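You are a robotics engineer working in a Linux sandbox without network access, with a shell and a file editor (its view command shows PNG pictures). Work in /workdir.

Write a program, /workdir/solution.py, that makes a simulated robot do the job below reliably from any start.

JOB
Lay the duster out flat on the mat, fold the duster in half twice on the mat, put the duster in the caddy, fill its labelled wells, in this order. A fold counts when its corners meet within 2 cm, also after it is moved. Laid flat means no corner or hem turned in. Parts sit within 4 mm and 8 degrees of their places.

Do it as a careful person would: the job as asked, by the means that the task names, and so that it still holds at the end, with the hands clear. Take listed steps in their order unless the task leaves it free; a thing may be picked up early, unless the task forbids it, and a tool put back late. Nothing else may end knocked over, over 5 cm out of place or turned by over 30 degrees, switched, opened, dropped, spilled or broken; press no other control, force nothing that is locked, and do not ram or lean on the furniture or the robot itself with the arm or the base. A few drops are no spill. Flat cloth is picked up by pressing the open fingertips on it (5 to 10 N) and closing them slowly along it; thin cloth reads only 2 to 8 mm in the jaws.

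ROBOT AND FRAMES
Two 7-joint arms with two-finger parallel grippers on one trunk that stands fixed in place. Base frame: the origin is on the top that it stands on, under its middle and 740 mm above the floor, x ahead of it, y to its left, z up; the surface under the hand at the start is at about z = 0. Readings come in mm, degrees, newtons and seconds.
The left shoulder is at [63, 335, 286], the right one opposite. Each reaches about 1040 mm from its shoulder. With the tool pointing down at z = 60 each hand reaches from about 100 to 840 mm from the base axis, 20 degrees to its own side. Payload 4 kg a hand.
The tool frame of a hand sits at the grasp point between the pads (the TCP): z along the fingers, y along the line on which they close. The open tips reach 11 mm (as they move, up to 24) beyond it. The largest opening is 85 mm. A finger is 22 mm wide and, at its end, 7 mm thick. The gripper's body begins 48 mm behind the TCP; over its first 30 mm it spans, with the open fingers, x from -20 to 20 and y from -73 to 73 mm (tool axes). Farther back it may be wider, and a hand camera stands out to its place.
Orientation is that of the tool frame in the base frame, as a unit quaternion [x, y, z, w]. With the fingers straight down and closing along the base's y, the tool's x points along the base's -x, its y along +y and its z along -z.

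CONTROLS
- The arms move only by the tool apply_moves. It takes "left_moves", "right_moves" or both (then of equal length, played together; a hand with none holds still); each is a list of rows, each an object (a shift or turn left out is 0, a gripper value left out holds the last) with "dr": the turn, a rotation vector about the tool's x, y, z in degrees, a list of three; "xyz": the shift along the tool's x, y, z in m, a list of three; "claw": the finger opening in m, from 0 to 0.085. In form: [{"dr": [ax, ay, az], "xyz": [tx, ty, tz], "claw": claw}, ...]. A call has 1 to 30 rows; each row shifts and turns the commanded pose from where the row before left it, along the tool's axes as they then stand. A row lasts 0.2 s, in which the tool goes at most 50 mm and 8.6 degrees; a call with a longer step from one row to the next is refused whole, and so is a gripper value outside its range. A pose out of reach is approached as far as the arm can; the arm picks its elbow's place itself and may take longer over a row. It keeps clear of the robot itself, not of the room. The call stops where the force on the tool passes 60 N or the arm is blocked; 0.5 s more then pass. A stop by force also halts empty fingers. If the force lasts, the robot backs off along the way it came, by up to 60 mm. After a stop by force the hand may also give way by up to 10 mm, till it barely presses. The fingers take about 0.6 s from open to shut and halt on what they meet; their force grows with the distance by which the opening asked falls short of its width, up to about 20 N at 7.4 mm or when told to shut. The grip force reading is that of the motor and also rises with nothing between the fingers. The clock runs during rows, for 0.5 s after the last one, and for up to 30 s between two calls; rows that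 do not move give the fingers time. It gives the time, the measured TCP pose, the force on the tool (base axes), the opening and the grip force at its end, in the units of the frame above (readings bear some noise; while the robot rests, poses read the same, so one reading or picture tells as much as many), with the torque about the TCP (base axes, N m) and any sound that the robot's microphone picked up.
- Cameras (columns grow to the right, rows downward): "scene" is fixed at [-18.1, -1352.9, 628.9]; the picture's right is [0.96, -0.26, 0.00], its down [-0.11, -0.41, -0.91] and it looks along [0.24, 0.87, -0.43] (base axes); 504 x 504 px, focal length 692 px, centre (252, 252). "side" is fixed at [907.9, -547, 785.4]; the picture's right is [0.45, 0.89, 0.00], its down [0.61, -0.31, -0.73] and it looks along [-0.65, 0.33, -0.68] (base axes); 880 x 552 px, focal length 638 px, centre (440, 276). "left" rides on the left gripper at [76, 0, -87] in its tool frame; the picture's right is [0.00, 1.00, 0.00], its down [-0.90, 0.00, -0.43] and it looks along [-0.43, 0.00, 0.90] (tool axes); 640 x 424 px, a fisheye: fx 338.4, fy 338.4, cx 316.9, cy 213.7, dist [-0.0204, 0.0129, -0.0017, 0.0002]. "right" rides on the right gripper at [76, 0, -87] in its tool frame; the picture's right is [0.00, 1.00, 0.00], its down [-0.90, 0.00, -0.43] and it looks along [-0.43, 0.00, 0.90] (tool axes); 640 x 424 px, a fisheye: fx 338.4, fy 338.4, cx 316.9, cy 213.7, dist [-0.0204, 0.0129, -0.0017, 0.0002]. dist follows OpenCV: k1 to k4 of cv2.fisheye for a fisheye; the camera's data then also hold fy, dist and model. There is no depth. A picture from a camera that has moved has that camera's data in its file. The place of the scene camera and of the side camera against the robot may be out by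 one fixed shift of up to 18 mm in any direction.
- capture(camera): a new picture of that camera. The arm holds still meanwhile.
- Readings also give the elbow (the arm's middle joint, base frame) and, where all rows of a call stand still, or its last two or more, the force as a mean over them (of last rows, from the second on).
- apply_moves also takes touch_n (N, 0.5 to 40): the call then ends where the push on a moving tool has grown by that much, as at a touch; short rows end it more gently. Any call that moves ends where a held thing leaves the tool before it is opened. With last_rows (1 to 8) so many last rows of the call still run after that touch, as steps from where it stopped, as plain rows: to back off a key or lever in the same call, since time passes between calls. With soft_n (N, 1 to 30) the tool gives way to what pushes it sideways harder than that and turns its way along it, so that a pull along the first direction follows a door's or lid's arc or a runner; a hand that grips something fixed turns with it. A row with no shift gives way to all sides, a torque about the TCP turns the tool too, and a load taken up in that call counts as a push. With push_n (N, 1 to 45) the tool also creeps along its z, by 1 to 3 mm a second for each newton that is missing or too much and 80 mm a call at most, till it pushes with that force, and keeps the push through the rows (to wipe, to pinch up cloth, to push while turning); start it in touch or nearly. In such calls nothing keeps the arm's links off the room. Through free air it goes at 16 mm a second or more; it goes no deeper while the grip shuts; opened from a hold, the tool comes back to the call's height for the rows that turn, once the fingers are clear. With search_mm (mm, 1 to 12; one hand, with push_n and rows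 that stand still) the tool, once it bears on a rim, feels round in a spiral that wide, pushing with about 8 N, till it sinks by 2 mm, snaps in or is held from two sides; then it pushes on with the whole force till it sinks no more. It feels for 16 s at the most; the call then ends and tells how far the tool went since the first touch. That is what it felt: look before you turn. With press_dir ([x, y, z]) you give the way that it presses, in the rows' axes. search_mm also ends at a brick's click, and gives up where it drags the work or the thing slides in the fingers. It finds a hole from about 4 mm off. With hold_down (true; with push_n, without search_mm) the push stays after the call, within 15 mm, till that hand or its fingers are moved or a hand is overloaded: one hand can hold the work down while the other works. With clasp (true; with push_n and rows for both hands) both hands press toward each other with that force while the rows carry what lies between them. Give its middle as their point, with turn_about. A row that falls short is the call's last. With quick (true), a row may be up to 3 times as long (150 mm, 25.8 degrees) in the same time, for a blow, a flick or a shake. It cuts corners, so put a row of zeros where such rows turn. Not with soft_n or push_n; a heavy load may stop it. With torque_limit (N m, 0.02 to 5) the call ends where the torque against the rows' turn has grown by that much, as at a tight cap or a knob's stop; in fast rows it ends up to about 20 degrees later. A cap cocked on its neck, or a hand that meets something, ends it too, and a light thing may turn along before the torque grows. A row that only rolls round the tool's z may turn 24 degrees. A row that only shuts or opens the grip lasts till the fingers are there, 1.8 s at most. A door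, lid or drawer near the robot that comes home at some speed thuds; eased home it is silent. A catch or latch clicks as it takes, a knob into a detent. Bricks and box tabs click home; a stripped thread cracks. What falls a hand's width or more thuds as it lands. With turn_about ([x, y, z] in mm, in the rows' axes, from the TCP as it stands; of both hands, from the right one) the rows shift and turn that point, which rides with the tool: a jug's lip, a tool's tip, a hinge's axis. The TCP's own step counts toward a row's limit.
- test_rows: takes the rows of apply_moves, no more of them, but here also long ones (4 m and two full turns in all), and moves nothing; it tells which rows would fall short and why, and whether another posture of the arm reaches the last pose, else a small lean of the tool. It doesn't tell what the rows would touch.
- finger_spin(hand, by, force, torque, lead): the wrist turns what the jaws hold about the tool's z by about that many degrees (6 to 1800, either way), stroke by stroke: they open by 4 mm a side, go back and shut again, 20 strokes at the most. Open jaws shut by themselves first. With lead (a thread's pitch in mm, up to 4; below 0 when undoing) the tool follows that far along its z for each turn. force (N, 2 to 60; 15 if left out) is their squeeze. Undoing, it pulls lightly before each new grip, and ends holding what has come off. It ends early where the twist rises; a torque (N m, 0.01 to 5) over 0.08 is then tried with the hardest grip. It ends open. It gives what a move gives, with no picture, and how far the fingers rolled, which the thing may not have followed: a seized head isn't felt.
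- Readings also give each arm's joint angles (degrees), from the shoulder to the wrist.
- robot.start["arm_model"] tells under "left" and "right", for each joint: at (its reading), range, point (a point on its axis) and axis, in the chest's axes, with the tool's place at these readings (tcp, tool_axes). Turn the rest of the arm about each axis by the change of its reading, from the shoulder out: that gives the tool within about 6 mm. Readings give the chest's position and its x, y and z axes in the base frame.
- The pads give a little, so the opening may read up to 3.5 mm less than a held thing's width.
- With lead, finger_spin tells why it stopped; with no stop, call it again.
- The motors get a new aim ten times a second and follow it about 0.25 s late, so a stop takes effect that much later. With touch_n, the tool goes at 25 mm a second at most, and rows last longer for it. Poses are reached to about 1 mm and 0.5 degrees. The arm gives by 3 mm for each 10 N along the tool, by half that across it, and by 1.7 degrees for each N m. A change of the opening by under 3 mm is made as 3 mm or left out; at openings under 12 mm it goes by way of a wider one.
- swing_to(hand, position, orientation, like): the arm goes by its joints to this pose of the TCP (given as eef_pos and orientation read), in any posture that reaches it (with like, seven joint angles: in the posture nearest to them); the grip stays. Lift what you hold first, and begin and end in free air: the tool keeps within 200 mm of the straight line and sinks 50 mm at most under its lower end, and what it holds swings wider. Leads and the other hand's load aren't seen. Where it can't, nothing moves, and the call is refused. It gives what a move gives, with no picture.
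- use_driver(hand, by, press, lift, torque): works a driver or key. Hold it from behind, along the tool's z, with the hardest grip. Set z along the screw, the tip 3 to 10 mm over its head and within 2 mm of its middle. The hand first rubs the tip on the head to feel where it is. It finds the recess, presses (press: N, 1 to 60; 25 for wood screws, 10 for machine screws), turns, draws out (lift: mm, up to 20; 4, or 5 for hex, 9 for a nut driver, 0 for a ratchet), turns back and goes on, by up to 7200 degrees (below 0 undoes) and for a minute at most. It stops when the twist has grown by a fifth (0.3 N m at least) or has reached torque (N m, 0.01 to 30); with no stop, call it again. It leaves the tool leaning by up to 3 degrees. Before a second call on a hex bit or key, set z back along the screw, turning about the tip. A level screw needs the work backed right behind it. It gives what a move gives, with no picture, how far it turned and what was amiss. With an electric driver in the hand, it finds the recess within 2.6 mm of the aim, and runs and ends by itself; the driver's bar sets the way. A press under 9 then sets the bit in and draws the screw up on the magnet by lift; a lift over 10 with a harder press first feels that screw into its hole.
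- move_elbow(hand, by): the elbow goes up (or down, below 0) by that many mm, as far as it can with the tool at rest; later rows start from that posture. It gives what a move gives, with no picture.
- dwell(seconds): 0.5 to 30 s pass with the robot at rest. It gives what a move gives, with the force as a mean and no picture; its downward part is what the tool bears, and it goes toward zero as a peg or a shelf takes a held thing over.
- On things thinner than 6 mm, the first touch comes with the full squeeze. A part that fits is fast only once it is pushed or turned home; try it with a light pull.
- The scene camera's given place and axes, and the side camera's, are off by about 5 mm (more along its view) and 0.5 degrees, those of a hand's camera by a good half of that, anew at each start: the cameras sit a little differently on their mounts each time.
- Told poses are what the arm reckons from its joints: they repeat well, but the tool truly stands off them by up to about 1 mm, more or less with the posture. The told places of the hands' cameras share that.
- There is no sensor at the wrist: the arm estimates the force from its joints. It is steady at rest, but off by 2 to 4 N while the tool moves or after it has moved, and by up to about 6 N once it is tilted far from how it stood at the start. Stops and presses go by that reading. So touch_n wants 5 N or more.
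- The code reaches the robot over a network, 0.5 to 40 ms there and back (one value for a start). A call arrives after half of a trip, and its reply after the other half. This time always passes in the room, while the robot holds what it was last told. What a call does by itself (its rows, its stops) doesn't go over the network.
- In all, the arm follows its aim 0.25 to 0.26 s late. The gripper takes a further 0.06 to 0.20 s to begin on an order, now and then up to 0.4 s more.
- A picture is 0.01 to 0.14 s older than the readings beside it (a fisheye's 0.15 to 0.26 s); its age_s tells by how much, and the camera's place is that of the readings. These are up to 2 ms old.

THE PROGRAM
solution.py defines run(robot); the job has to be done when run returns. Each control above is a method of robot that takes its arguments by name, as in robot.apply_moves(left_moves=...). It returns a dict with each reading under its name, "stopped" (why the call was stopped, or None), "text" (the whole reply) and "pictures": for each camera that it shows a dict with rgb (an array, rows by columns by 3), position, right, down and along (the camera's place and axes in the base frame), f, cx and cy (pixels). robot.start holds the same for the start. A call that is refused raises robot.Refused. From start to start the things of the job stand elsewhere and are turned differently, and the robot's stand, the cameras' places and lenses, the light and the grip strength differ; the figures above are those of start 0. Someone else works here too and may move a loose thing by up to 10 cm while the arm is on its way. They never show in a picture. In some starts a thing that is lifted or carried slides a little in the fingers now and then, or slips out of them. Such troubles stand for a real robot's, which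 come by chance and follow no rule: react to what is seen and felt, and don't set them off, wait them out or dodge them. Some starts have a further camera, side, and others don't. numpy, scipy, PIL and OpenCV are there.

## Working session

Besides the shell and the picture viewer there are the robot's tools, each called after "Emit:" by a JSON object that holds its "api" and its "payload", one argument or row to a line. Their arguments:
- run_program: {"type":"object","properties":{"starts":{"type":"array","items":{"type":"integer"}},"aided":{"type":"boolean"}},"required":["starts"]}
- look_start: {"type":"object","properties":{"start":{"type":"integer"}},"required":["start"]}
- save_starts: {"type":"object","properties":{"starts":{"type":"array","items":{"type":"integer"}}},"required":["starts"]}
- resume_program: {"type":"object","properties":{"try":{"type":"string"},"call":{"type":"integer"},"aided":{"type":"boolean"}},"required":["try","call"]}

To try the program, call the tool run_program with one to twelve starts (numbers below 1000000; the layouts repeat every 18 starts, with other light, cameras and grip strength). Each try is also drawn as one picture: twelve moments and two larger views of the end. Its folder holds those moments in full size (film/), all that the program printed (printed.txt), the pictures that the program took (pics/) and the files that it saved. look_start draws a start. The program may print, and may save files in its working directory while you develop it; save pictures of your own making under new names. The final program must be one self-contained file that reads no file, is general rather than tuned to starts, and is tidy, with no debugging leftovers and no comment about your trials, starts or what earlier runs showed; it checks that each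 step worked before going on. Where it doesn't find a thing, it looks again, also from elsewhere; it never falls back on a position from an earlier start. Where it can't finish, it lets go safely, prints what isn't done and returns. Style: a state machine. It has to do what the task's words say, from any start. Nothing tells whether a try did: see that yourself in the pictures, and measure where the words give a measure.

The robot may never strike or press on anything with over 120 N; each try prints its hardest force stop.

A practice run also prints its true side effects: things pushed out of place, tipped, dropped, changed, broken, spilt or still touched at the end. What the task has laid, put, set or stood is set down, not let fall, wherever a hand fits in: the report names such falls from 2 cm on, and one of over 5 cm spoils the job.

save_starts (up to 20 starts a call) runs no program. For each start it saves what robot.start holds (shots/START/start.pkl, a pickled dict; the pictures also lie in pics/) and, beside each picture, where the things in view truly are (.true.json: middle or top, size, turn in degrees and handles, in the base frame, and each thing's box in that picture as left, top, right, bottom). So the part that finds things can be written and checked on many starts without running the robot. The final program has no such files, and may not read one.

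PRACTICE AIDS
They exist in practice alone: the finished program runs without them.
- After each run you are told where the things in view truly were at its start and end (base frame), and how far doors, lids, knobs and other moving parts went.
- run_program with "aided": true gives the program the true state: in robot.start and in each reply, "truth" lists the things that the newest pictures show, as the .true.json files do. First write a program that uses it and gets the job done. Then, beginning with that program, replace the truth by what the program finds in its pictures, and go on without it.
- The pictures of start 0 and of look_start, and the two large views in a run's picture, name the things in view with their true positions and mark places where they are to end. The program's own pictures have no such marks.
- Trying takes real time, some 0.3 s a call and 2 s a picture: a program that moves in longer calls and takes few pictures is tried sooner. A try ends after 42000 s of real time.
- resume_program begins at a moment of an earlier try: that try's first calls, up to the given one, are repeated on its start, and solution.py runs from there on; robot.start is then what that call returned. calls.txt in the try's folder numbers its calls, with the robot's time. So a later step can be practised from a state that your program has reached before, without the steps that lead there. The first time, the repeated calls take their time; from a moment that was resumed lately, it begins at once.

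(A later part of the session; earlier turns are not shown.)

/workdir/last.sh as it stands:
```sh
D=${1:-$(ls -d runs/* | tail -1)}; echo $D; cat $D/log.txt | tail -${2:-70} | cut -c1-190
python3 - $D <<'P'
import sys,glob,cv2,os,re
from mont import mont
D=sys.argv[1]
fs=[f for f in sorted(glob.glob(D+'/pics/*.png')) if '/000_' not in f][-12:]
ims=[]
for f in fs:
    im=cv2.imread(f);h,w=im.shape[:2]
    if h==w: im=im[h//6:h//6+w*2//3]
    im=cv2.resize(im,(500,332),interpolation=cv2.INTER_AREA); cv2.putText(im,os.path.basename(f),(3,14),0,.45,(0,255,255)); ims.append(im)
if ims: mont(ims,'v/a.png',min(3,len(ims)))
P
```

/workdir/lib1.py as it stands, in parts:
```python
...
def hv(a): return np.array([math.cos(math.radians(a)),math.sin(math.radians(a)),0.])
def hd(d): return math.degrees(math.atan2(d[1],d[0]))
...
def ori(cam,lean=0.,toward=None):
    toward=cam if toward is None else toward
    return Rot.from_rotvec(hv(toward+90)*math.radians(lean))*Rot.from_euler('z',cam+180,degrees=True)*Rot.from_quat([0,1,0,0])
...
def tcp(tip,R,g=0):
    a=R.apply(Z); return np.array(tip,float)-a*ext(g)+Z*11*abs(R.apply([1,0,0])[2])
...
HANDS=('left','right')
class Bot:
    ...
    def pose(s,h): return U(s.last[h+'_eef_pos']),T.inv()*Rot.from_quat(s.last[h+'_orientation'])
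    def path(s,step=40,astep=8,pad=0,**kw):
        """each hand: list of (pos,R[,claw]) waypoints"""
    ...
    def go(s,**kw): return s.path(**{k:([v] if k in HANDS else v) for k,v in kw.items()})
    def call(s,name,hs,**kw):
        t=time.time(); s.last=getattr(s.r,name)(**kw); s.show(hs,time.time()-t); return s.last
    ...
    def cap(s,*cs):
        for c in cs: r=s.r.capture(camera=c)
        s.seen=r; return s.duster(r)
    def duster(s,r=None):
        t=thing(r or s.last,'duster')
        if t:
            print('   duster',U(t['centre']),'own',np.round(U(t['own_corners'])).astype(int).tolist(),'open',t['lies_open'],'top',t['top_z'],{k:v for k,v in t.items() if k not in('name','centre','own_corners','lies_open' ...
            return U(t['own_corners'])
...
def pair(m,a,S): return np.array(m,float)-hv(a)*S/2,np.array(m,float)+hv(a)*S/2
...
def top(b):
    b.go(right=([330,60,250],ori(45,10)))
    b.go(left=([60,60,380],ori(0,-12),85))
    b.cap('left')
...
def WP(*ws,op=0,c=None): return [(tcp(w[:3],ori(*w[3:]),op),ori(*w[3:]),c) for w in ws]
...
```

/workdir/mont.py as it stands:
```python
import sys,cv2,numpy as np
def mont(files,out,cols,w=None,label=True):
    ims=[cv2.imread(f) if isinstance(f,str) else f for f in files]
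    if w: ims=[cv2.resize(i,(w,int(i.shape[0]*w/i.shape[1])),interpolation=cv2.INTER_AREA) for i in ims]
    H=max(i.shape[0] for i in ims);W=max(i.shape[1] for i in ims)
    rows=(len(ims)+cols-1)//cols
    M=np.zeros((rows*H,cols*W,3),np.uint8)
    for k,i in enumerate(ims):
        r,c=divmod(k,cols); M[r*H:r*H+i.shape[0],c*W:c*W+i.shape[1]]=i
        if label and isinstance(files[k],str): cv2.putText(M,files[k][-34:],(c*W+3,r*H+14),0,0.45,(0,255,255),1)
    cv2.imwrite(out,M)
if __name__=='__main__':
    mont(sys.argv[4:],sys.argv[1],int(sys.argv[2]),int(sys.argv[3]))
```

```bash
cd /workdir && cat > e32.py <<'E'
def run(robot):
    b=Bot(robot)
    c=b.duster(robot.start)
    b.go(left=([-150,230,420],ori(0,-10),85))
    p=np.array([-14,141,0]);R=ori(90)
    b.go(right=(p+[0,-40,170],R,60))
    b.cap('right')
    b.path(right=[(tcp(p+Z*60,R,60),R),(tcp(p+Z*10,R,60),R)])
    b.cap('right')
    b.go(right=(tcp(p+Z*8,R,0),R,0),pad=3);b.duster()
    b.cap('right')
    b.path(right=WP((0,141,60,90),(70,141,160,90),(130,141,230,90)),step=25);b.duster()
    b.cap('side','right')
    m=np.array([497,-100,0]);a=-11;e=hv(a+90)
    def at(s,z,l=0): q=m+e*s; return (q[0],q[1],z,a,l,a+90)
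    b.path(right=WP((300,40,235,50),(420,-150,230,10),at(-190,215)),step=30);b.duster()
    b.cap('side')
    b.path(right=WP(at(-130,190),at(-60,150),at(10,100)),step=20);b.duster()
    b.cap('side')
    b.path(right=WP(at(55,55,5),at(88,20,10)),step=20);b.duster()
    b.cap('side')
    b.go(right=(None,None,30),pad=1);b.duster()
    b.go(right=(b.pose('right')[0]+e*10+Z*80,None,60))
    b.go(right=([470,-100,260],ori(a)))
    b.cap('side','right')
E
cat lib1.py e32.py > solution.py
```

```text
(no output)
```

Emit:
{"api": "resume_program", "payload": {
  "try": "028_start4",
  "call": 94,
  "aided": true
}}

```text
start 4: the program ran to its end; ended at 215 s after 21 calls; force stops 0; side effects: none; picture: runs/039_start4/film.png
truly, at the start (base frame, mm): duster middle [393.0, -526.0, 17.0], its own corners [[247.0, -512.0, 12.0], [364.0, -676.0, 5.0], [498.0, -587.0, 5.0], [402.0, -381.0, 5.0]], 34% lying open; mat top [110.0, -103.0, 2.0], turned 45.0 degrees; caddy top [391.0, -525.0, 4.0], turned 34.0 degrees; caddy middle [423.0, -503.0, 13.0], turned -56.0 degrees; tool oil dropper middle [174.0, -436.0, 54.0], turned -32.0 degrees; polish tin middle [396.0, -254.0, 23.0], turned 71.0 degrees; grease stick middle [266.0, -404.0, 40.0], turned 110.0 degrees; round brush middle [287.0, -322.0, 53.0], turned -50.0 degrees; deep twenty-four socket middle [585.0, -682.0, 33.0], turned -57.0 degrees; spark plug socket middle [641.0, -623.0, 32.0], turned -66.0 degrees; short thirty-two socket middle [524.0, -744.0, 19.0], turned 151.0 degrees; tall socket extension middle [639.0, -740.0, 63.0], turned -75.0 degrees; deep eighteen socket middle [576.0, -797.0, 33.0], turned 165.0 degrees; drive adaptor middle [705.0, -565.0, 20.0], turned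 -58.0 degrees; deep twenty-seven socket middle [699.0, -679.0, 33.0], turned -60.0 degrees; short twenty-four socket middle [756.0, -619.0, 19.0], turned 175.0 degrees
truly, at the end (base frame, mm): duster middle [411.0, -511.0, 9.0], its own corners [[290.0, -488.0, 15.0], [292.0, -517.0, 8.0], [290.0, -502.0, 5.0], [302.0, -477.0, 6.0]], 27% lying open; mat top [110.0, -103.0, 2.0], turned 45.0 degrees; caddy top [394.0, -522.0, 4.0], turned 34.0 degrees; caddy middle [427.0, -500.0, 13.0], turned -56.0 degrees; tool oil dropper middle [601.0, -171.0, 54.0], turned 146.0 degrees; polish tin middle [488.0, -234.0, 23.0], turned 67.0 degrees; grease stick middle [652.0, -227.0, 40.0], turned -96.0 degrees; round brush middle [708.0, -276.0, 53.0], turned 85.0 degrees; deep twenty-four socket middle [585.0, -682.0, 33.0], turned -57.0 degrees; spark plug socket middle [641.0, -623.0, 32.0], turned -66.0 degrees; short thirty-two socket middle [524.0, -744.0, 19.0], turned 151.0 degrees; tall socket extension middle [639.0, -740.0, 63.0], turned -75.0 degrees; drive adaptor middle [705.0, -565.0, 20.0], turned -58.0 degrees; deep eighteen socket middle [576.0, -797.0, 33.0], turned 165.0 degrees; deep twenty-seven socket middle [699.0, -679.0, 33.0], turned -60.0 degrees
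```

```bash
cd /workdir && sh last.sh
```

```text
runs/039_start4
   duster [ 55.2 138.6   7. ] own [[153, 48, 8], [155, 67, 4], [144, 74, 3], [127, 54, 3]] open 0.27 top 37.0 {}
t=189.1 rt=1 l [-150.6  230.   419.1] F=[-0.3, 0.2, 1.1] gap=85.1 g=0.0 J=[ 63 -24   1 104   3  90 -17] elb=[-501  327  671] 
t=191.5 rt=1 r [-15.1 100.3 168. ] F=[0.3, -0.5, 0.9] gap=60.8 g=0.1 J=[ 40  18 -37 119  15  48 -41] elb=[142 -71 688] 
   duster [ 55.2 138.6   7. ] own [[153, 48, 8], [155, 67, 4], [144, 74, 3], [127, 54, 3]] open 0.27 top 37.0 {}
t=193.8 rt=2 r [-12.2 141.6  29.5] F=[-0.2, -1.0, 0.9] gap=60.8 g=0.0 J=[ 52  38 -21 122  31  26 -52] elb=[101  59 620] 
   duster [ 55.2 138.6   7. ] own [[153, 48, 8], [155, 67, 4], [144, 74, 3], [127, 54, 3]] open 0.27 top 37.0 {}
t=195.1 rt=6 r [-14.2 140.2  34. ] F=[-0.1, -0.6, 1.8] gap=3.1 g=24.8 J=[ 51  37 -22 122  31  26 -52] elb=[104  55 623] 
   duster [ 53.  137.9   8. ] own [[138, 43, 10], [152, 67, 7], [144, 72, 3], [127, 54, 3]] open 0.26 top 44.0 {}
   duster [ 53.  137.9   8. ] own [[138, 43, 10], [152, 67, 7], [144, 72, 3], [127, 54, 3]] open 0.26 top 44.0 {}
t=198.8 rt=17 r [129.6 142.1 252.2] F=[-0.5, -0.3, -0.2] gap=3.1 g=24.6 J=[ 13  11 -36 108   7  64  -6] elb=[ 170 -136  700] 
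   duster [126.6 139.3 155. ] own [[105, 70, 75], [129, 95, 54], [107, 95, 56], [91, 81, 68]] open 0.08 top 247.0 {}
   duster [126.6 139.3 155. ] own [[105, 71, 75], [128, 97, 54], [107, 95, 56], [91, 82, 68]] open 0.08 top 247.0 {}
t=203.4 rt=23 r [ 459.3 -288.1  241. ] F=[0.9, -0.5, 0.0] gap=3.1 g=24.7 J=[-48   9  15 110  -3  61   8] elb=[ 194 -205  701] 
   duster [ 459.6 -285.7  143. ] own [[409, -253, 60], [418, -272, 42], [422, -252, 45], [417, -232, 57]] open 0.08 top 237.0 {}
   duster [ 459.6 -285.7  143. ] own [[409, -253, 60], [418, -272, 42], [422, -252, 45], [417, -232, 57]] open 0.08 top 237.0 {}
t=207.5 rt=20 r [499.5 -89.9 125.5] F=[-0.4, 0.8, 0.1] gap=3.1 g=24.4 J=[-24  25   7 113  -4  42 -22] elb=[ 293 -138  667] 
   duster [ 491.4 -123.7   46. ] own [[392, -165, 14], [412, -189, 8], [401, -180, 5], [395, -146, 5]] open 0.17 top 124.0 {}
   duster [ 491.4 -123.7   46. ] own [[392, -165, 14], [412, -189, 8], [401, -180, 5], [395, -146, 5]] open 0.17 top 124.0 {}
t=209.4 rt=10 r [514.7  -9.1  43.7] F=[0.3, -0.3, 0.4] gap=3.1 g=25.1 J=[ -7  42  11 102   0  43 -40] elb=[349 -27 599] 
   duster [499.9 -79.9  11. ] own [[399, -147, 15], [421, -168, 8], [409, -160, 5], [400, -134, 6]] open 0.25 top 47.0 {}
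   duster [499.9 -79.9  11. ] own [[399, -147, 15], [421, -168, 8], [409, -160, 5], [400, -134, 6]] open 0.25 top 47.0 {}
t=210.6 rt=4 r [514.8  -9.2  43.7] F=[0.0, -1.2, 0.1] gap=30.0 g=0.0 J=[ -7  42  11 102   0  43 -40] elb=[350 -28 600] 
   duster [501.3 -75.7  10. ] own [[400, -145, 15], [421, -164, 8], [409, -155, 5], [400, -129, 6]] open 0.26 top 40.0 {}
t=212.4 rt=4 r [516.1   1.1 122.5] F=[-0.9, -1.8, 0.3] gap=59.9 g=0.0 J=[ -5  34  12  97   1  56 -40] elb=[312 -49 633] 
t=214.7 rt=1 r [470.8 -98.6 260.3] F=[0.3, -0.9, -0.1] gap=59.9 g=0.0 J=[-18  10  14 105  -3  66 -24] elb=[ 192 -167  700] 
   duster [501.3 -75.7   9. ] own [[400, -145, 15], [421, -164, 8], [409, -155, 5], [400, -129, 6]] open 0.27 top 32.0 {}
```

View /workdir/v/a.png

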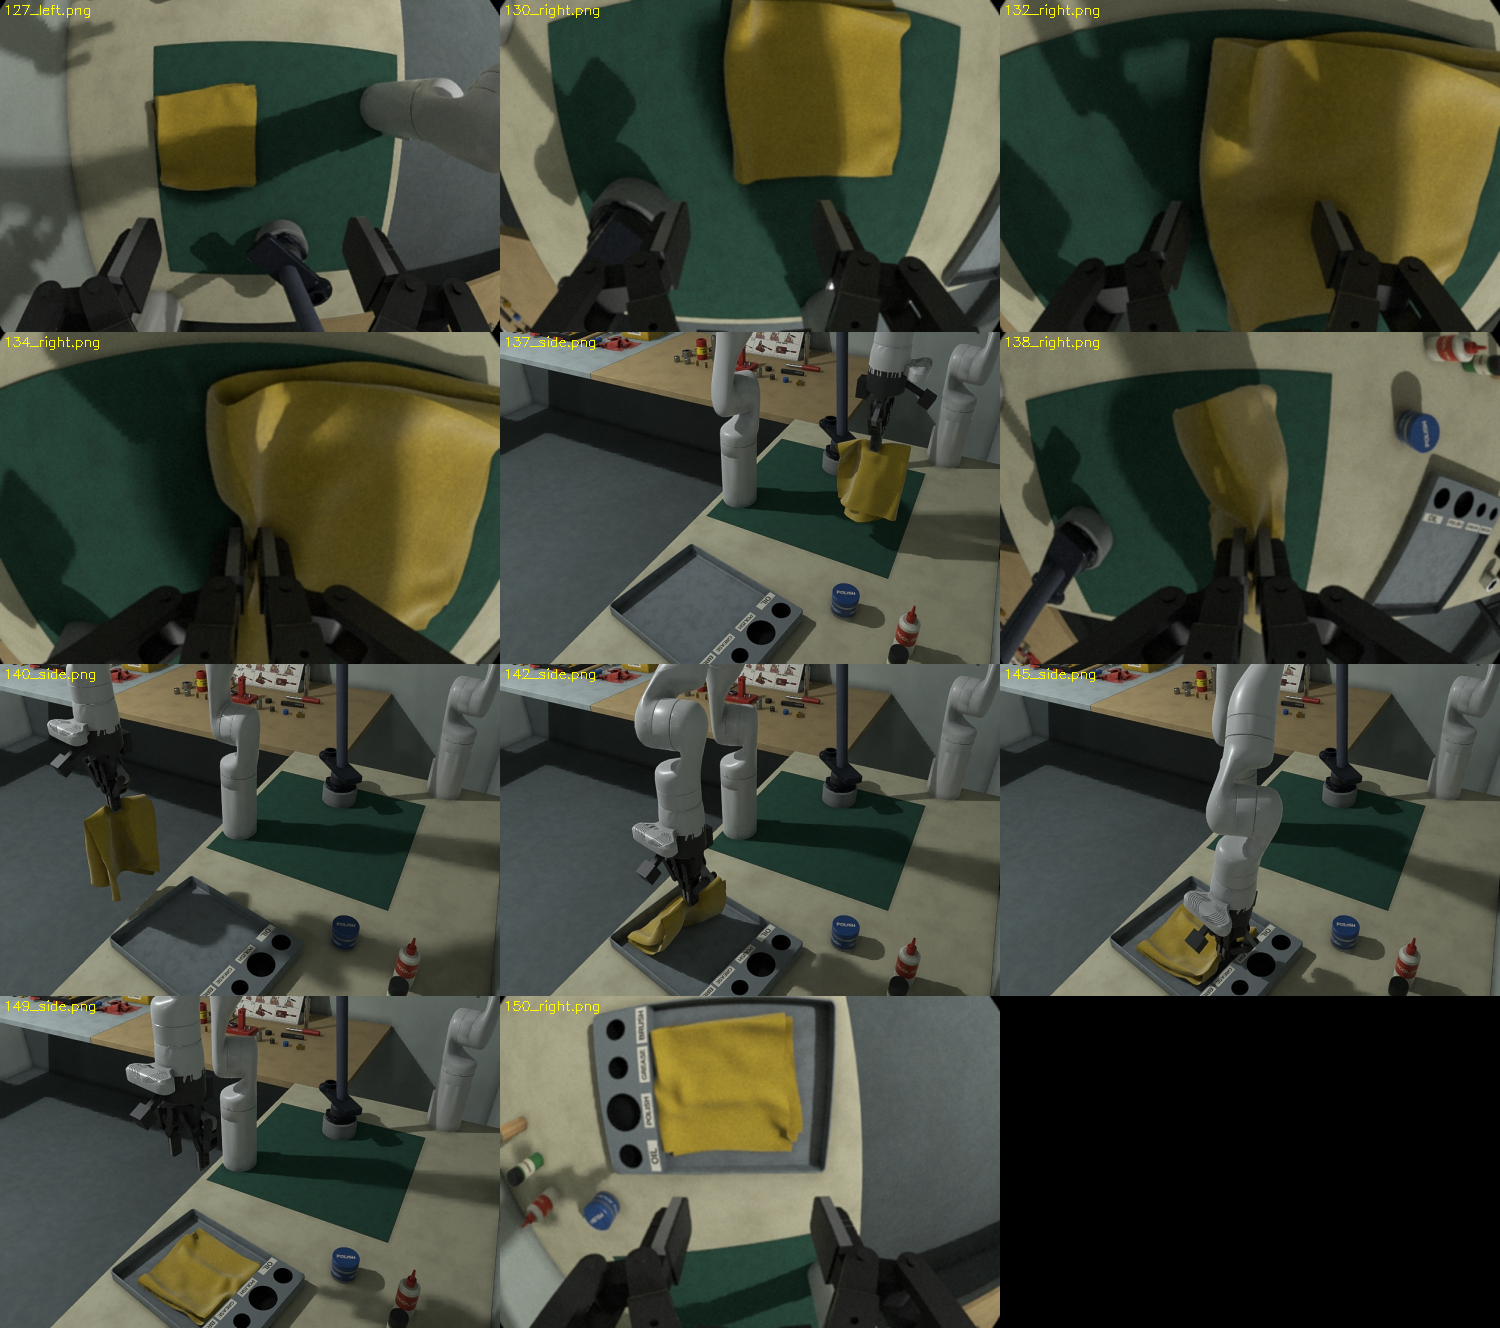

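```bash
cd /workdir && python3 - <<'E'
s=open('lib1.py').read()
if 'def spread' not in s:
    s=s.replace("'open',t['lies_open']","'D',spread(t['own_corners']),'open',t['lies_open']")
    s+='''
def spread(c):
    c=np.array(c,float);d=c[:,None]-c[None];return int(round(np.linalg.norm(d[...,:2],axis=-1).max())),int(round(np.linalg.norm(d,axis=-1).max()))
def gather(b,hs,op,mid=17,rise=3,push=6):
    rows=[{}]*3+[{'claw':g/1000} for g in np.linspace(op,mid,int((op-mid)/6)+1)[1:]]
    kw={'press_dir':b.pose(hs[0])[1].inv().apply(-Z).tolist()} if len(hs)==1 else {}
    b.call('apply_moves',hs,**{h+'_moves':rows for h in hs},push_n=push,**kw)
    b.go(**{h:(b.pose(h)[0]+Z*rise,None) for h in hs})
    b.go(**{h:(None,None,0) for h in hs},pad=2);b.duster()
'''
    open('lib1.py','w').write(s)
E
cat > e33.py <<'E'
def run(robot):
    b=Bot(robot)
    c=b.duster(robot.start)
    b.go(left=([-150,230,420],ori(0,-10),85))
    p=np.array([77,208,0]);R=ori(90,15);op=56
    b.path(right=[(p+Z*150,R,op),(tcp(p+Z*9,R,op),R)])
    gather(b,['right'],op)
    b.cap('right')
    b.path(right=WP((77,200,80,90,10),(77,170,170,90,-5),(60,120,265,90,-25)),step=20);b.duster()
    b.cap('side','left')
    b.path(right=WP((-60,120,262,90,-25),(0,120,235,90,-25),(70,120,175,90,-20),(150,120,95,90,-15),(230,120,20,90,-10)),step=20);b.duster()
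    b.cap('side')
    b.go(right=(None,None,40),pad=1);b.duster()
    b.go(right=(b.pose('right')[0]+Z*80,None,60))
    top(b)
E
cat lib1.py e33.py > solution.py
```

```text
(no output)
```

Emit:
{"api": "resume_program", "payload": {
  "try": "021_start4",
  "call": 77,
  "aided": true
}}

```text
start 4: the program ran to its end; ended at 181 s after 16 calls; force stops 0; side effects: none; picture: runs/040_start4/film.png
truly, at the start (base frame, mm): duster middle [393.0, -526.0, 17.0], its own corners [[247.0, -512.0, 12.0], [364.0, -676.0, 5.0], [498.0, -587.0, 5.0], [402.0, -381.0, 5.0]], 34% lying open; mat top [110.0, -103.0, 2.0], turned 45.0 degrees; caddy top [391.0, -525.0, 4.0], turned 34.0 degrees; caddy middle [423.0, -503.0, 13.0], turned -56.0 degrees; tool oil dropper middle [174.0, -436.0, 54.0], turned -32.0 degrees; polish tin middle [396.0, -254.0, 23.0], turned 71.0 degrees; grease stick middle [266.0, -404.0, 40.0], turned 110.0 degrees; round brush middle [287.0, -322.0, 53.0], turned -50.0 degrees; deep twenty-four socket middle [585.0, -682.0, 33.0], turned -57.0 degrees; spark plug socket middle [641.0, -623.0, 32.0], turned -66.0 degrees; short thirty-two socket middle [524.0, -744.0, 19.0], turned 151.0 degrees; tall socket extension middle [639.0, -740.0, 63.0], turned -75.0 degrees; deep eighteen socket middle [576.0, -797.0, 33.0], turned 165.0 degrees; drive adaptor middle [705.0, -565.0, 20.0], turned -58.0 degrees; deep twenty-seven socket middle [699.0, -679.0, 33.0], turned -60.0 degrees; short twenty-four socket middle [756.0, -619.0, 19.0], turned 175.0 degrees
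truly, at the end (base frame, mm): duster middle [283.0, -132.0, 15.0], its own corners [[226.0, -90.0, 3.0], [183.0, -89.0, 3.0], [184.0, -57.0, 4.0], [169.0, -99.0, 3.0]], 24% lying open; mat top [110.0, -103.0, 2.0], turned 45.0 degrees; caddy top [391.0, -525.0, 4.0], turned 34.0 degrees; caddy middle [423.0, -503.0, 13.0], turned -56.0 degrees; tool oil dropper middle [601.0, -171.0, 54.0], turned 146.0 degrees; polish tin middle [488.0, -234.0, 23.0], turned 67.0 degrees; grease stick middle [652.0, -227.0, 40.0], turned -96.0 degrees; round brush middle [708.0, -276.0, 53.0], turned 85.0 degrees
```

```bash
cd /workdir && sh last.sh
```

```text
runs/040_start4
   duster [ 72.1 134.4   5. ] own [[256, 49, 13], [251, 56, 1], [-103, 54, 3], [-96, 48, 7]] D (359, 359) open 0.51 top 18.0 {}
t=156.5 rt=1 l [-151.   230.2  418.4] F=[-0.6, 1.2, 2.2] gap=85.1 g=0.0 J=[ 64 -24   1 104   3  90 -17] elb=[-500  329  671] 
t=159.3 rt=2 r [ 78.  212.9  29.4] F=[0.4, -0.2, 0.5] gap=56.3 g=0.1 J=[ 32  51 -31  96  25  56 -28] elb=[205 117 555] 
t=161.8 rt=7 r [ 78.2 214.7  29.3] F=[1.6, -1.3, 8.4] gap=14.8 g=1.6 J=[ 32  50 -30  96  26  56 -29] elb=[202 117 556] 
t=162.6 rt=3 r [ 78.2 214.   29.4] F=[1.1, -0.8, 1.8] gap=14.3 g=0.1 J=[ 32  51 -31  96  25  56 -28] elb=[205 117 555] 
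t=164.5 rt=7 r [ 78.3 213.2  29.7] F=[1.0, -1.7, 3.1] gap=3.6 g=24.9 J=[ 32  50 -31  96  25  56 -28] elb=[204 117 556] 
   duster [ 72.8 146.4   5. ] own [[256, 78, 13], [251, 80, 1], [-100, 76, 3], [-93, 69, 7]] D (356, 356) open 0.48 top 28.0 {}
   duster [ 72.8 146.4   5. ] own [[256, 78, 13], [251, 80, 1], [-100, 76, 3], [-93, 69, 7]] D (356, 356) open 0.48 top 28.0 {}
t=168.0 rt=17 r [ 60.  109.8 291.4] F=[0.9, -0.7, 0.5] gap=3.1 g=24.6 J=[ 14 -18 -35 126 -12  44   1] elb=[  62 -314  685] 
   duster [ 56.6 113.1 163. ] own [[78, 100, 43], [66, 98, 45], [39, 112, 46], [23, 92, 59]] D (56, 58) open 0.12 top 282.0 {}
   duster [ 57.3 113.8 163. ] own [[78, 100, 43], [66, 98, 45], [40, 112, 46], [23, 92, 59]] D (56, 58) open 0.12 top 282.0 {}
t=174.3 rt=33 r [230.6 117.   44.9] F=[0.1, 0.1, 1.0] gap=3.1 g=24.5 J=[  9  30 -18 137  50   7 -28] elb=[255 -29 649] 
   duster [144.2 101.8  15. ] own [[74, 91, 3], [43, 60, 3], [21, 85, 3], [40, 45, 3]] D (58, 58) open 0.23 top 46.0 {}
   duster [144.2 101.8  15. ] own [[74, 91, 3], [43, 60, 3], [21, 85, 3], [40, 45, 3]] D (58, 58) open 0.23 top 46.0 {}
t=175.6 rt=5 r [230.4 116.9  44.8] F=[0.4, 0.0, 0.9] gap=40.3 g=0.1 J=[  9  30 -18 137  50   7 -28] elb=[255 -29 649] 
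   duster [142.8 101.8  15. ] own [[73, 91, 3], [42, 62, 3], [20, 85, 4], [39, 45, 3]] D (58, 58) open 0.24 top 47.0 {}
t=177.1 rt=3 r [230.4 117.2 124.7] F=[1.3, -1.1, 0.1] gap=60.5 g=0.1 J=[-16  22 -49 131  31  27 -11] elb=[ 264 -128  677] 
t=179.0 rt=1 r [329.2  61.2 250.7] F=[-0.6, 0.6, -0.4] gap=60.5 g=0.1 J=[-28  19 -43 101  11  75 -19] elb=[ 252 -163  685] 
t=181.1 rt=1 l [ 59.1  58.8 380.6] F=[-0.3, 1.1, 1.1] gap=85.1 g=0.0 J=[ 67  12 -13  81  10  78 -35] elb=[-260  243  698] 
   duster [142.8 101.8  15. ] own [[73, 91, 3], [42, 62, 3], [20, 85, 4], [39, 45, 3]] D (58, 58) open 0.24 top 46.0 {}
```

View /workdir/v/a.png

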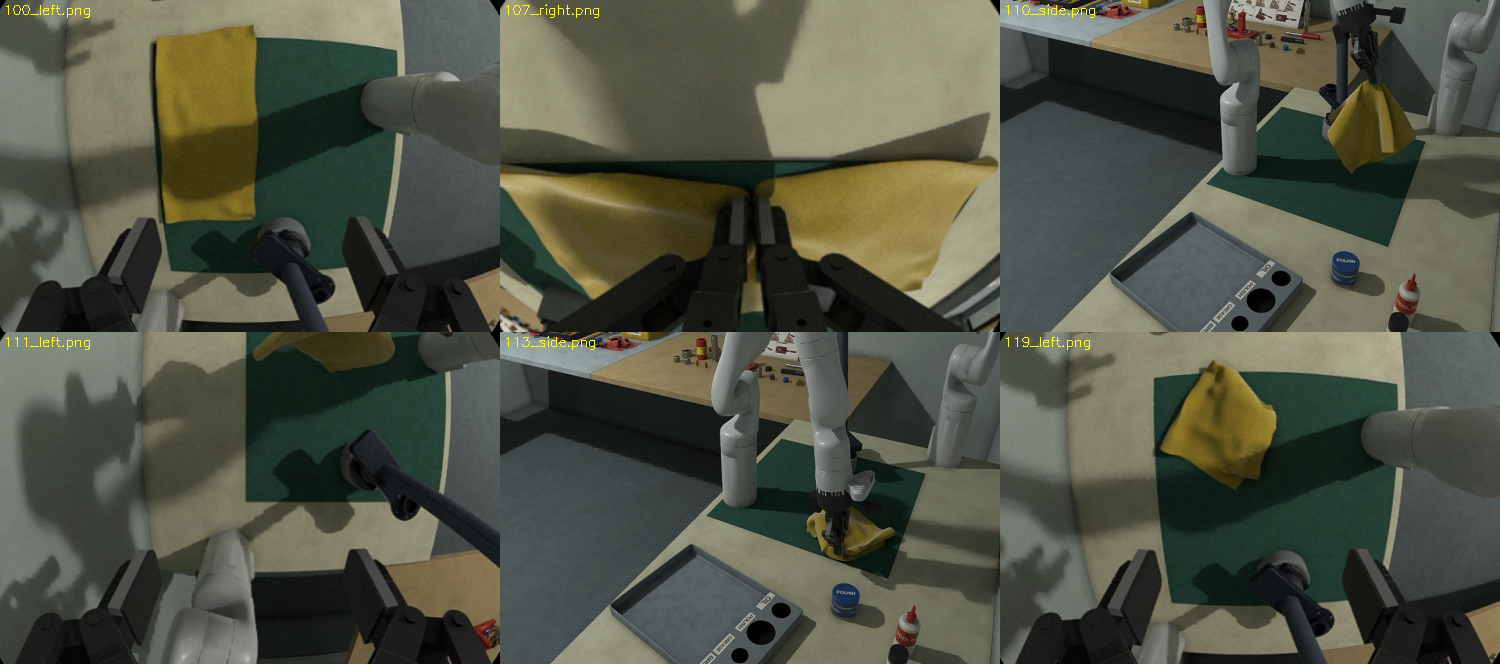

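```bash
cd /workdir && cat >> lib1.py <<'E'
def named(c):
    m=c.mean(0);return [c[np.argmax((c-m)@hv(a))]*[1,1,0] for a in(-135,-45,45,135)]
def fold1(b,off,c):
    A,Bc,C,D=named(c)
    l0=(A+D)/2;r0=(Bc+C)/2;a=hd(r0-l0);m=(l0+r0)/2+hv(a+90)*off
    l0,r0=pair(m,a,262)
    R=ori(a)
    b.go(left=(l0+[20,20,170],R,36),right=(r0+Z*150,R,36))
    b.path(left=[(tcp(l0+Z*6,R,36),R)],right=[(tcp(r0+Z*6,R,36),R)])
    rows=[{}]*3+[{'claw':g/1000} for g in(31,26,21,16,12,0)]+[{}]*2
    b.call('apply_moves',HANDS,left_moves=rows,right_moves=rows,push_n=6);b.duster()
    def W(*ws):
        o={'left':[],'right':[]}
        for u,v,z in ws:
            l,r=pair([u,v,z],0,258);o['left'].append((tcp(l,R),R));o['right'].append((tcp(r,R),R))
        return o
    b.path(**W((m[0]+5,m[1],100),(m[0]+8,m[1],195)),step=25);b.duster()
    b.path(**W((m[0]+8,35,190),(m[0]+5,75,135),(m[0]-3,150,65),(m[0]-8,205,12)),step=20);b.duster()
    b.go(left=(None,None,40),right=(None,None,40),pad=1)
    b.go(left=(b.pose('left')[0]+[0,0,120],None,60),right=(b.pose('right')[0]+[0,0,120],None,60))
    return b.duster()
def fold2(b,u0,v0,op=54,S=128,mid=17,lean=0,push=6,zend=16,uend=205):
    def W(*ws,op=0,c=None):
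        o={'left':[],'right':[]}
        for u,v,z,*l in ws:
            Q=Rot.from_rotvec(hv(90)*math.radians(l[0] if l else 0));RL=Q*ori(90,10);RR=Q*ori(90)
            l,r=pair([u,v,z],-90,S);o['left'].append((tcp(l,RL,op),RL,c));o['right'].append((tcp(r,RR,op),RR,c))
        return o
    b.go(left=([u0-20,250,170],ori(90,10),op),right=([u0+90,60,170],ori(90),op))
    b.path(**W((u0,v0,60),(u0,v0,9),op=op))
    gather(b,HANDS,op,mid,push=push)
    b.path(**W((u0,v0,100),(u0-10,v0,200),(uend-280,v0+10,200)),step=25);b.duster()
    b.path(**W((uend-240,v0+10,180),(uend-190,v0,150),(uend-125,v0,105),(uend-55,v0,50,lean/2),(uend,v0,zend,lean)),step=20);b.duster()
    b.go(left=(None,None,45),right=(None,None,45),pad=1);b.duster()
    b.go(left=(b.pose('left')[0]+[0,14,0]-b.pose('left')[1].apply(Z*80),None,60),right=(b.pose('right')[0]-b.pose('right')[1].apply(Z*80),None,60))
    return b.duster()
E
cat > e34.py <<'E'
def run(robot):
    b=Bot(robot)
    c=b.duster(robot.start)
    c=fold1(b,-8,c)
    fold2(b,c[:,0].mean()-4,136)
    top(b)
E
cat lib1.py e34.py > solution.py
```

```text
(no output)
```

Emit:
{"api": "resume_program", "payload": {
  "try": "013_start4",
  "call": 62,
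  "aided": true
}}

```text
start 4: the program ran to its end; ended at 181 s after 19 calls; force stops 0; side effects: none; picture: runs/041_start4/film.png
truly, at the start (base frame, mm): duster middle [393.0, -526.0, 17.0], its own corners [[247.0, -512.0, 12.0], [364.0, -676.0, 5.0], [498.0, -587.0, 5.0], [402.0, -381.0, 5.0]], 34% lying open; mat top [110.0, -103.0, 2.0], turned 45.0 degrees; caddy top [391.0, -525.0, 4.0], turned 34.0 degrees; caddy middle [423.0, -503.0, 13.0], turned -56.0 degrees; tool oil dropper middle [174.0, -436.0, 54.0], turned -32.0 degrees; polish tin middle [396.0, -254.0, 23.0], turned 71.0 degrees; grease stick middle [266.0, -404.0, 40.0], turned 110.0 degrees; round brush middle [287.0, -322.0, 53.0], turned -50.0 degrees; deep twenty-four socket middle [585.0, -682.0, 33.0], turned -57.0 degrees; spark plug socket middle [641.0, -623.0, 32.0], turned -66.0 degrees; short thirty-two socket middle [524.0, -744.0, 19.0], turned 151.0 degrees; tall socket extension middle [639.0, -740.0, 63.0], turned -75.0 degrees; deep eighteen socket middle [576.0, -797.0, 33.0], turned 165.0 degrees; drive adaptor middle [705.0, -565.0, 20.0], turned -58.0 degrees; deep twenty-seven socket middle [699.0, -679.0, 33.0], turned -60.0 degrees; short twenty-four socket middle [756.0, -619.0, 19.0], turned 175.0 degrees
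truly, at the end (base frame, mm): duster middle [304.0, -114.0, 7.0], its own corners [[184.0, -120.0, 3.0], [175.0, -144.0, 3.0], [185.0, -100.0, 5.0], [200.0, -117.0, 9.0]], 28% lying open; mat top [110.0, -103.0, 2.0], turned 45.0 degrees; caddy top [391.0, -525.0, 4.0], turned 34.0 degrees; caddy middle [423.0, -503.0, 13.0], turned -56.0 degrees; tool oil dropper middle [601.0, -171.0, 54.0], turned 146.0 degrees; polish tin middle [488.0, -234.0, 23.0], turned 67.0 degrees; grease stick middle [652.0, -227.0, 40.0], turned -96.0 degrees; round brush middle [708.0, -276.0, 53.0], turned 85.0 degrees
```

```bash
cd /workdir && sh last.sh | cut -c1-150
```

```text
runs/041_start4
   duster [79.2 43.8  4. ] own [[247, -142, 15], [269, 206, 1], [-87, 224, 3], [-90, -128, 5]] D (496, 496) open 0.98 top 15.0 {}
t=131.8 rt=1 l [-26.1  57.9 169.1] F=[0.4, 0.9, 1.2] gap=36.4 g=0.0 J=[ 76  20  -4 111   2  49 -33] elb=[-218  204  683] 
t=131.8 rt=1 r [215.5  26.2 150.4] F=[1.0, -0.3, 1.0] gap=35.6 g=0.0 J=[  9   6 -15 135   3  39 -74] elb=[ 155 -164  704] 
t=133.3 rt=2 l [-46.7  37.3  28.7] F=[0.2, 1.4, -0.1] gap=36.4 g=0.1 J=[ 81  36  -3 120   4  24 -39] elb=[-137  129  625] 
t=133.3 rt=2 r [214.8  25.5  28.9] F=[-0.2, -0.2, 0.0] gap=35.6 g=0.1 J=[ 21  30  -3 144  15   6 -86] elb=[216  -7 651] 
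t=142.4 rt=37 l [-45.5  37.2  27.9] F=[0.8, -0.2, 6.9] gap=2.0 g=24.4 J=[ 81  36  -3 120   4  24 -39] elb=[-136  130  625] 
t=142.4 rt=37 r [215.   26.5  27.6] F=[0.2, -0.4, 6.0] gap=2.8 g=3.4 J=[ 21  30  -3 144  15   6 -86] elb=[216  -6 650] 
   duster [77.1 38.9  5. ] own [[255, -129, 10], [258, 193, 1], [-96, 197, 3], [-93, -110, 4]] D (479, 479) open 0.9 top 25.0 {}
t=144.5 rt=9 l [-37.8  31.5 217.8] F=[-0.5, 1.4, -0.2] gap=2.0 g=25.1 J=[ 79  17  -6 104   2  59 -38] elb=[-239  209  689] 
t=144.5 rt=9 r [221.6  31.  217.4] F=[0.5, -0.8, -0.3] gap=2.5 g=2.7 J=[  7  -1 -14 126   0  55 -69] elb=[ 123 -208  706] 
   duster [ 82.   26.9 114. ] own [[267, 3, 49], [245, 14, 14], [-105, 26, 36], [-59, 28, 39]] D (373, 374) open 0.12 top 208.0 {}
t=148.0 rt=14 l [-52.  205.5  36.1] F=[0.3, 0.1, 1.3] gap=2.0 g=25.2 J=[ 55  31  -3 134   5  16 -16] elb=[-130  238  648] 
t=148.0 rt=14 r [204.6 205.3  35.8] F=[-0.1, -0.3, 0.3] gap=2.8 g=3.7 J=[ 26  38 -11 113  14  30 -94] elb=[216  48 617] 
   duster [ 67.9 130.1   7. ] own [[258, 54, 8], [234, 35, 3], [-115, 49, 4], [-86, 56, 7]] D (373, 373) open 0.48 top 30.0 {}
t=149.3 rt=5 l [-52.  205.4  36.2] F=[0.0, -0.1, -0.1] gap=40.0 g=0.0 J=[ 56  31  -3 134   6  16 -15] elb=[-130  238  648] 
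t=149.3 rt=5 r [204.7 205.3  35.7] F=[-0.2, -0.2, -0.1] gap=39.5 g=0.1 J=[ 26  38 -11 113  14  30 -94] elb=[216  48 617] 
t=150.5 rt=3 l [-52.5 205.5 156.9] F=[0.5, 1.3, 0.2] gap=59.9 g=0.0 J=[ 52  12  -7 126   2  43 -12] elb=[-256  266  698] 
t=150.5 rt=3 r [205.  205.4 156.5] F=[2.0, -1.0, 0.4] gap=60.8 g=0.0 J=[ 21  25 -17 106   9  50 -90] elb=[202 -35 667] 
   duster [ 67.9 130.1   7. ] own [[258, 54, 8], [234, 35, 3], [-115, 49, 5], [-88, 56, 7]] D (373, 373) open 0.49 top 26.0 {}
t=153.4 rt=2 l [ 48.8 250.3 169.3] F=[0.8, 0.3, -0.5] gap=54.0 g=0.0 J=[ 50  22  14 109 -19  53 -71] elb=[-187  261  677] 
t=153.4 rt=2 r [158.7  59.4 168.7] F=[1.3, -0.2, 1.0] gap=54.9 g=0.1 J=[ -1   8 -42 130   8  44  -2] elb=[ 170 -162  703] 
t=155.2 rt=2 l [ 68.7 203.2  31.3] F=[1.3, 0.8, 0.4] gap=54.0 g=0.1 J=[ 51  39   6 114 -28  30 -66] elb=[-79 250 614] 
t=155.2 rt=2 r [67.  71.1 30.6] F=[-0.2, 0.1, 0.6] gap=54.9 g=0.2 J=[ 43  32 -17 138  38  14 -50] elb=[137  26 644] 
t=159.0 rt=14 l [ 69.2 203.2  29.2] F=[1.4, 3.0, 6.1] gap=15.7 g=2.9 J=[ 50  39   6 114 -28  30 -66] elb=[-77 251 612] 
t=159.0 rt=14 r [67.5 71.9 29.5] F=[-0.7, -1.8, 7.8] gap=14.3 g=3.9 J=[ 44  32 -16 138  38  13 -50] elb=[135  26 643] 
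t=159.7 rt=5 l [ 68.2 203.6  30.1] F=[1.9, 1.5, 0.4] gap=14.3 g=0.2 J=[ 51  39   6 114 -28  30 -66] elb=[-78 251 613] 
t=159.7 rt=5 r [67.  71.8 30.7] F=[-0.3, -1.2, 1.1] gap=13.2 g=1.4 J=[ 43  32 -17 138  38  14 -50] elb=[137  25 644] 
t=165.6 rt=39 l [ 68.7 203.3  30.5] F=[1.2, 1.0, 1.8] gap=8.1 g=7.3 J=[ 51  39   6 114 -28  30 -67] elb=[-78 251 613] 
t=165.6 rt=39 r [67.3 71.6 31.2] F=[0.5, -0.9, 1.4] gap=7.3 g=8.4 J=[ 43  32 -18 138  38  14 -50] elb=[139  24 644] 
   duster [ 70.  125.2   6. ] own [[230, 42, 10], [206, 23, 3], [-89, 41, 5], [-60, 45, 7]] D (319, 319) open 0.44 top 29.0 {}
t=169.1 rt=24 l [-76.9 213.4 224.4] F=[2.0, 3.6, -0.9] gap=2.8 g=25.0 J=[ 58   0  13 124 -13  56 -82] elb=[-338  276  707] 
t=169.1 rt=24 r [-76.5  82.4 222.5] F=[0.4, -3.9, 0.4] gap=7.3 g=8.2 J=[ 42  16 -48 111  14  59 -52] elb=[138 -85 692] 
   duster [-81.3 139.3 131. ] own [[-58, 58, 37], [-59, 39, 54], [-91, 71, 38], [-90, 70, 66]] D (46, 49) open 0.08 top 221.0 {}
t=173.4 rt=29 l [205.9 206.9  41.9] F=[-2.3, -1.2, 0.1] gap=2.8 g=25.1 J=[ 52  49  11  84 -23  50 -75] elb=[-24 235 559] 
t=173.4 rt=29 r [207.4  72.1  42.5] F=[0.4, 2.0, 0.8] gap=7.3 g=8.3 J=[ 10  32 -25 136  40  21 -24] elb=[256 -23 646] 
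   duster [144.2 127.3  10. ] own [[66, 40, 3], [76, 16, 3], [52, 54, 5], [75, 52, 9]] D (44, 44) open 0.24 top 41.0 {}
t=174.7 rt=7 l [205.8 206.8  41.5] F=[0.2, -0.5, 0.1] gap=44.8 g=0.0 J=[ 52  49  11  84 -23  50 -75] elb=[-24 235 559] 
t=174.7 rt=7 r [206.4  71.5  42.2] F=[-0.2, -0.2, 0.7] gap=45.1 g=0.0 J=[ 10  31 -24 136  40  20 -24] elb=[255 -22 646] 
   duster [144.2 128.7   8. ] own [[64, 40, 3], [75, 17, 3], [51, 55, 5], [73, 53, 9]] D (45, 45) open 0.27 top 31.0 {}
t=175.9 rt=3 l [206.1 234.7 120.8] F=[-0.1, 1.5, -0.2] gap=60.8 g=0.1 J=[ 50  43  13  80 -21  60 -75] elb=[-57 249 594] 
t=175.9 rt=3 r [206.5  73.3 122.5] F=[0.4, -0.1, -1.0] gap=59.9 g=0.1 J=[ -5  20 -41 130  23  38  -8] elb=[ 237 -110  682] 
   duster [145.  129.4   7. ] own [[64, 40, 3], [75, 17, 3], [51, 55, 5], [74, 54, 9]] D (45, 45) open 0.28 top 23.0 {}
t=177.6 rt=1 r [329.   59.3 249.7] F=[-0.4, -0.6, -0.2] gap=59.9 g=0.1 J=[-21  17 -34 102   7  74 -15] elb=[ 236 -154  690] 
t=180.7 rt=2 l [ 59.   59.2 379.3] F=[0.5, 0.4, 1.0] gap=85.1 g=0.0 J=[ 73  12  -6  81   8  77 -34] elb=[-264  236  698] 
   duster [145.  129.4   7. ] own [[64, 40, 3], [75, 17, 3], [51, 55, 5], [74, 54, 9]] D (45, 45) open 0.28 top 23.0 {}
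```

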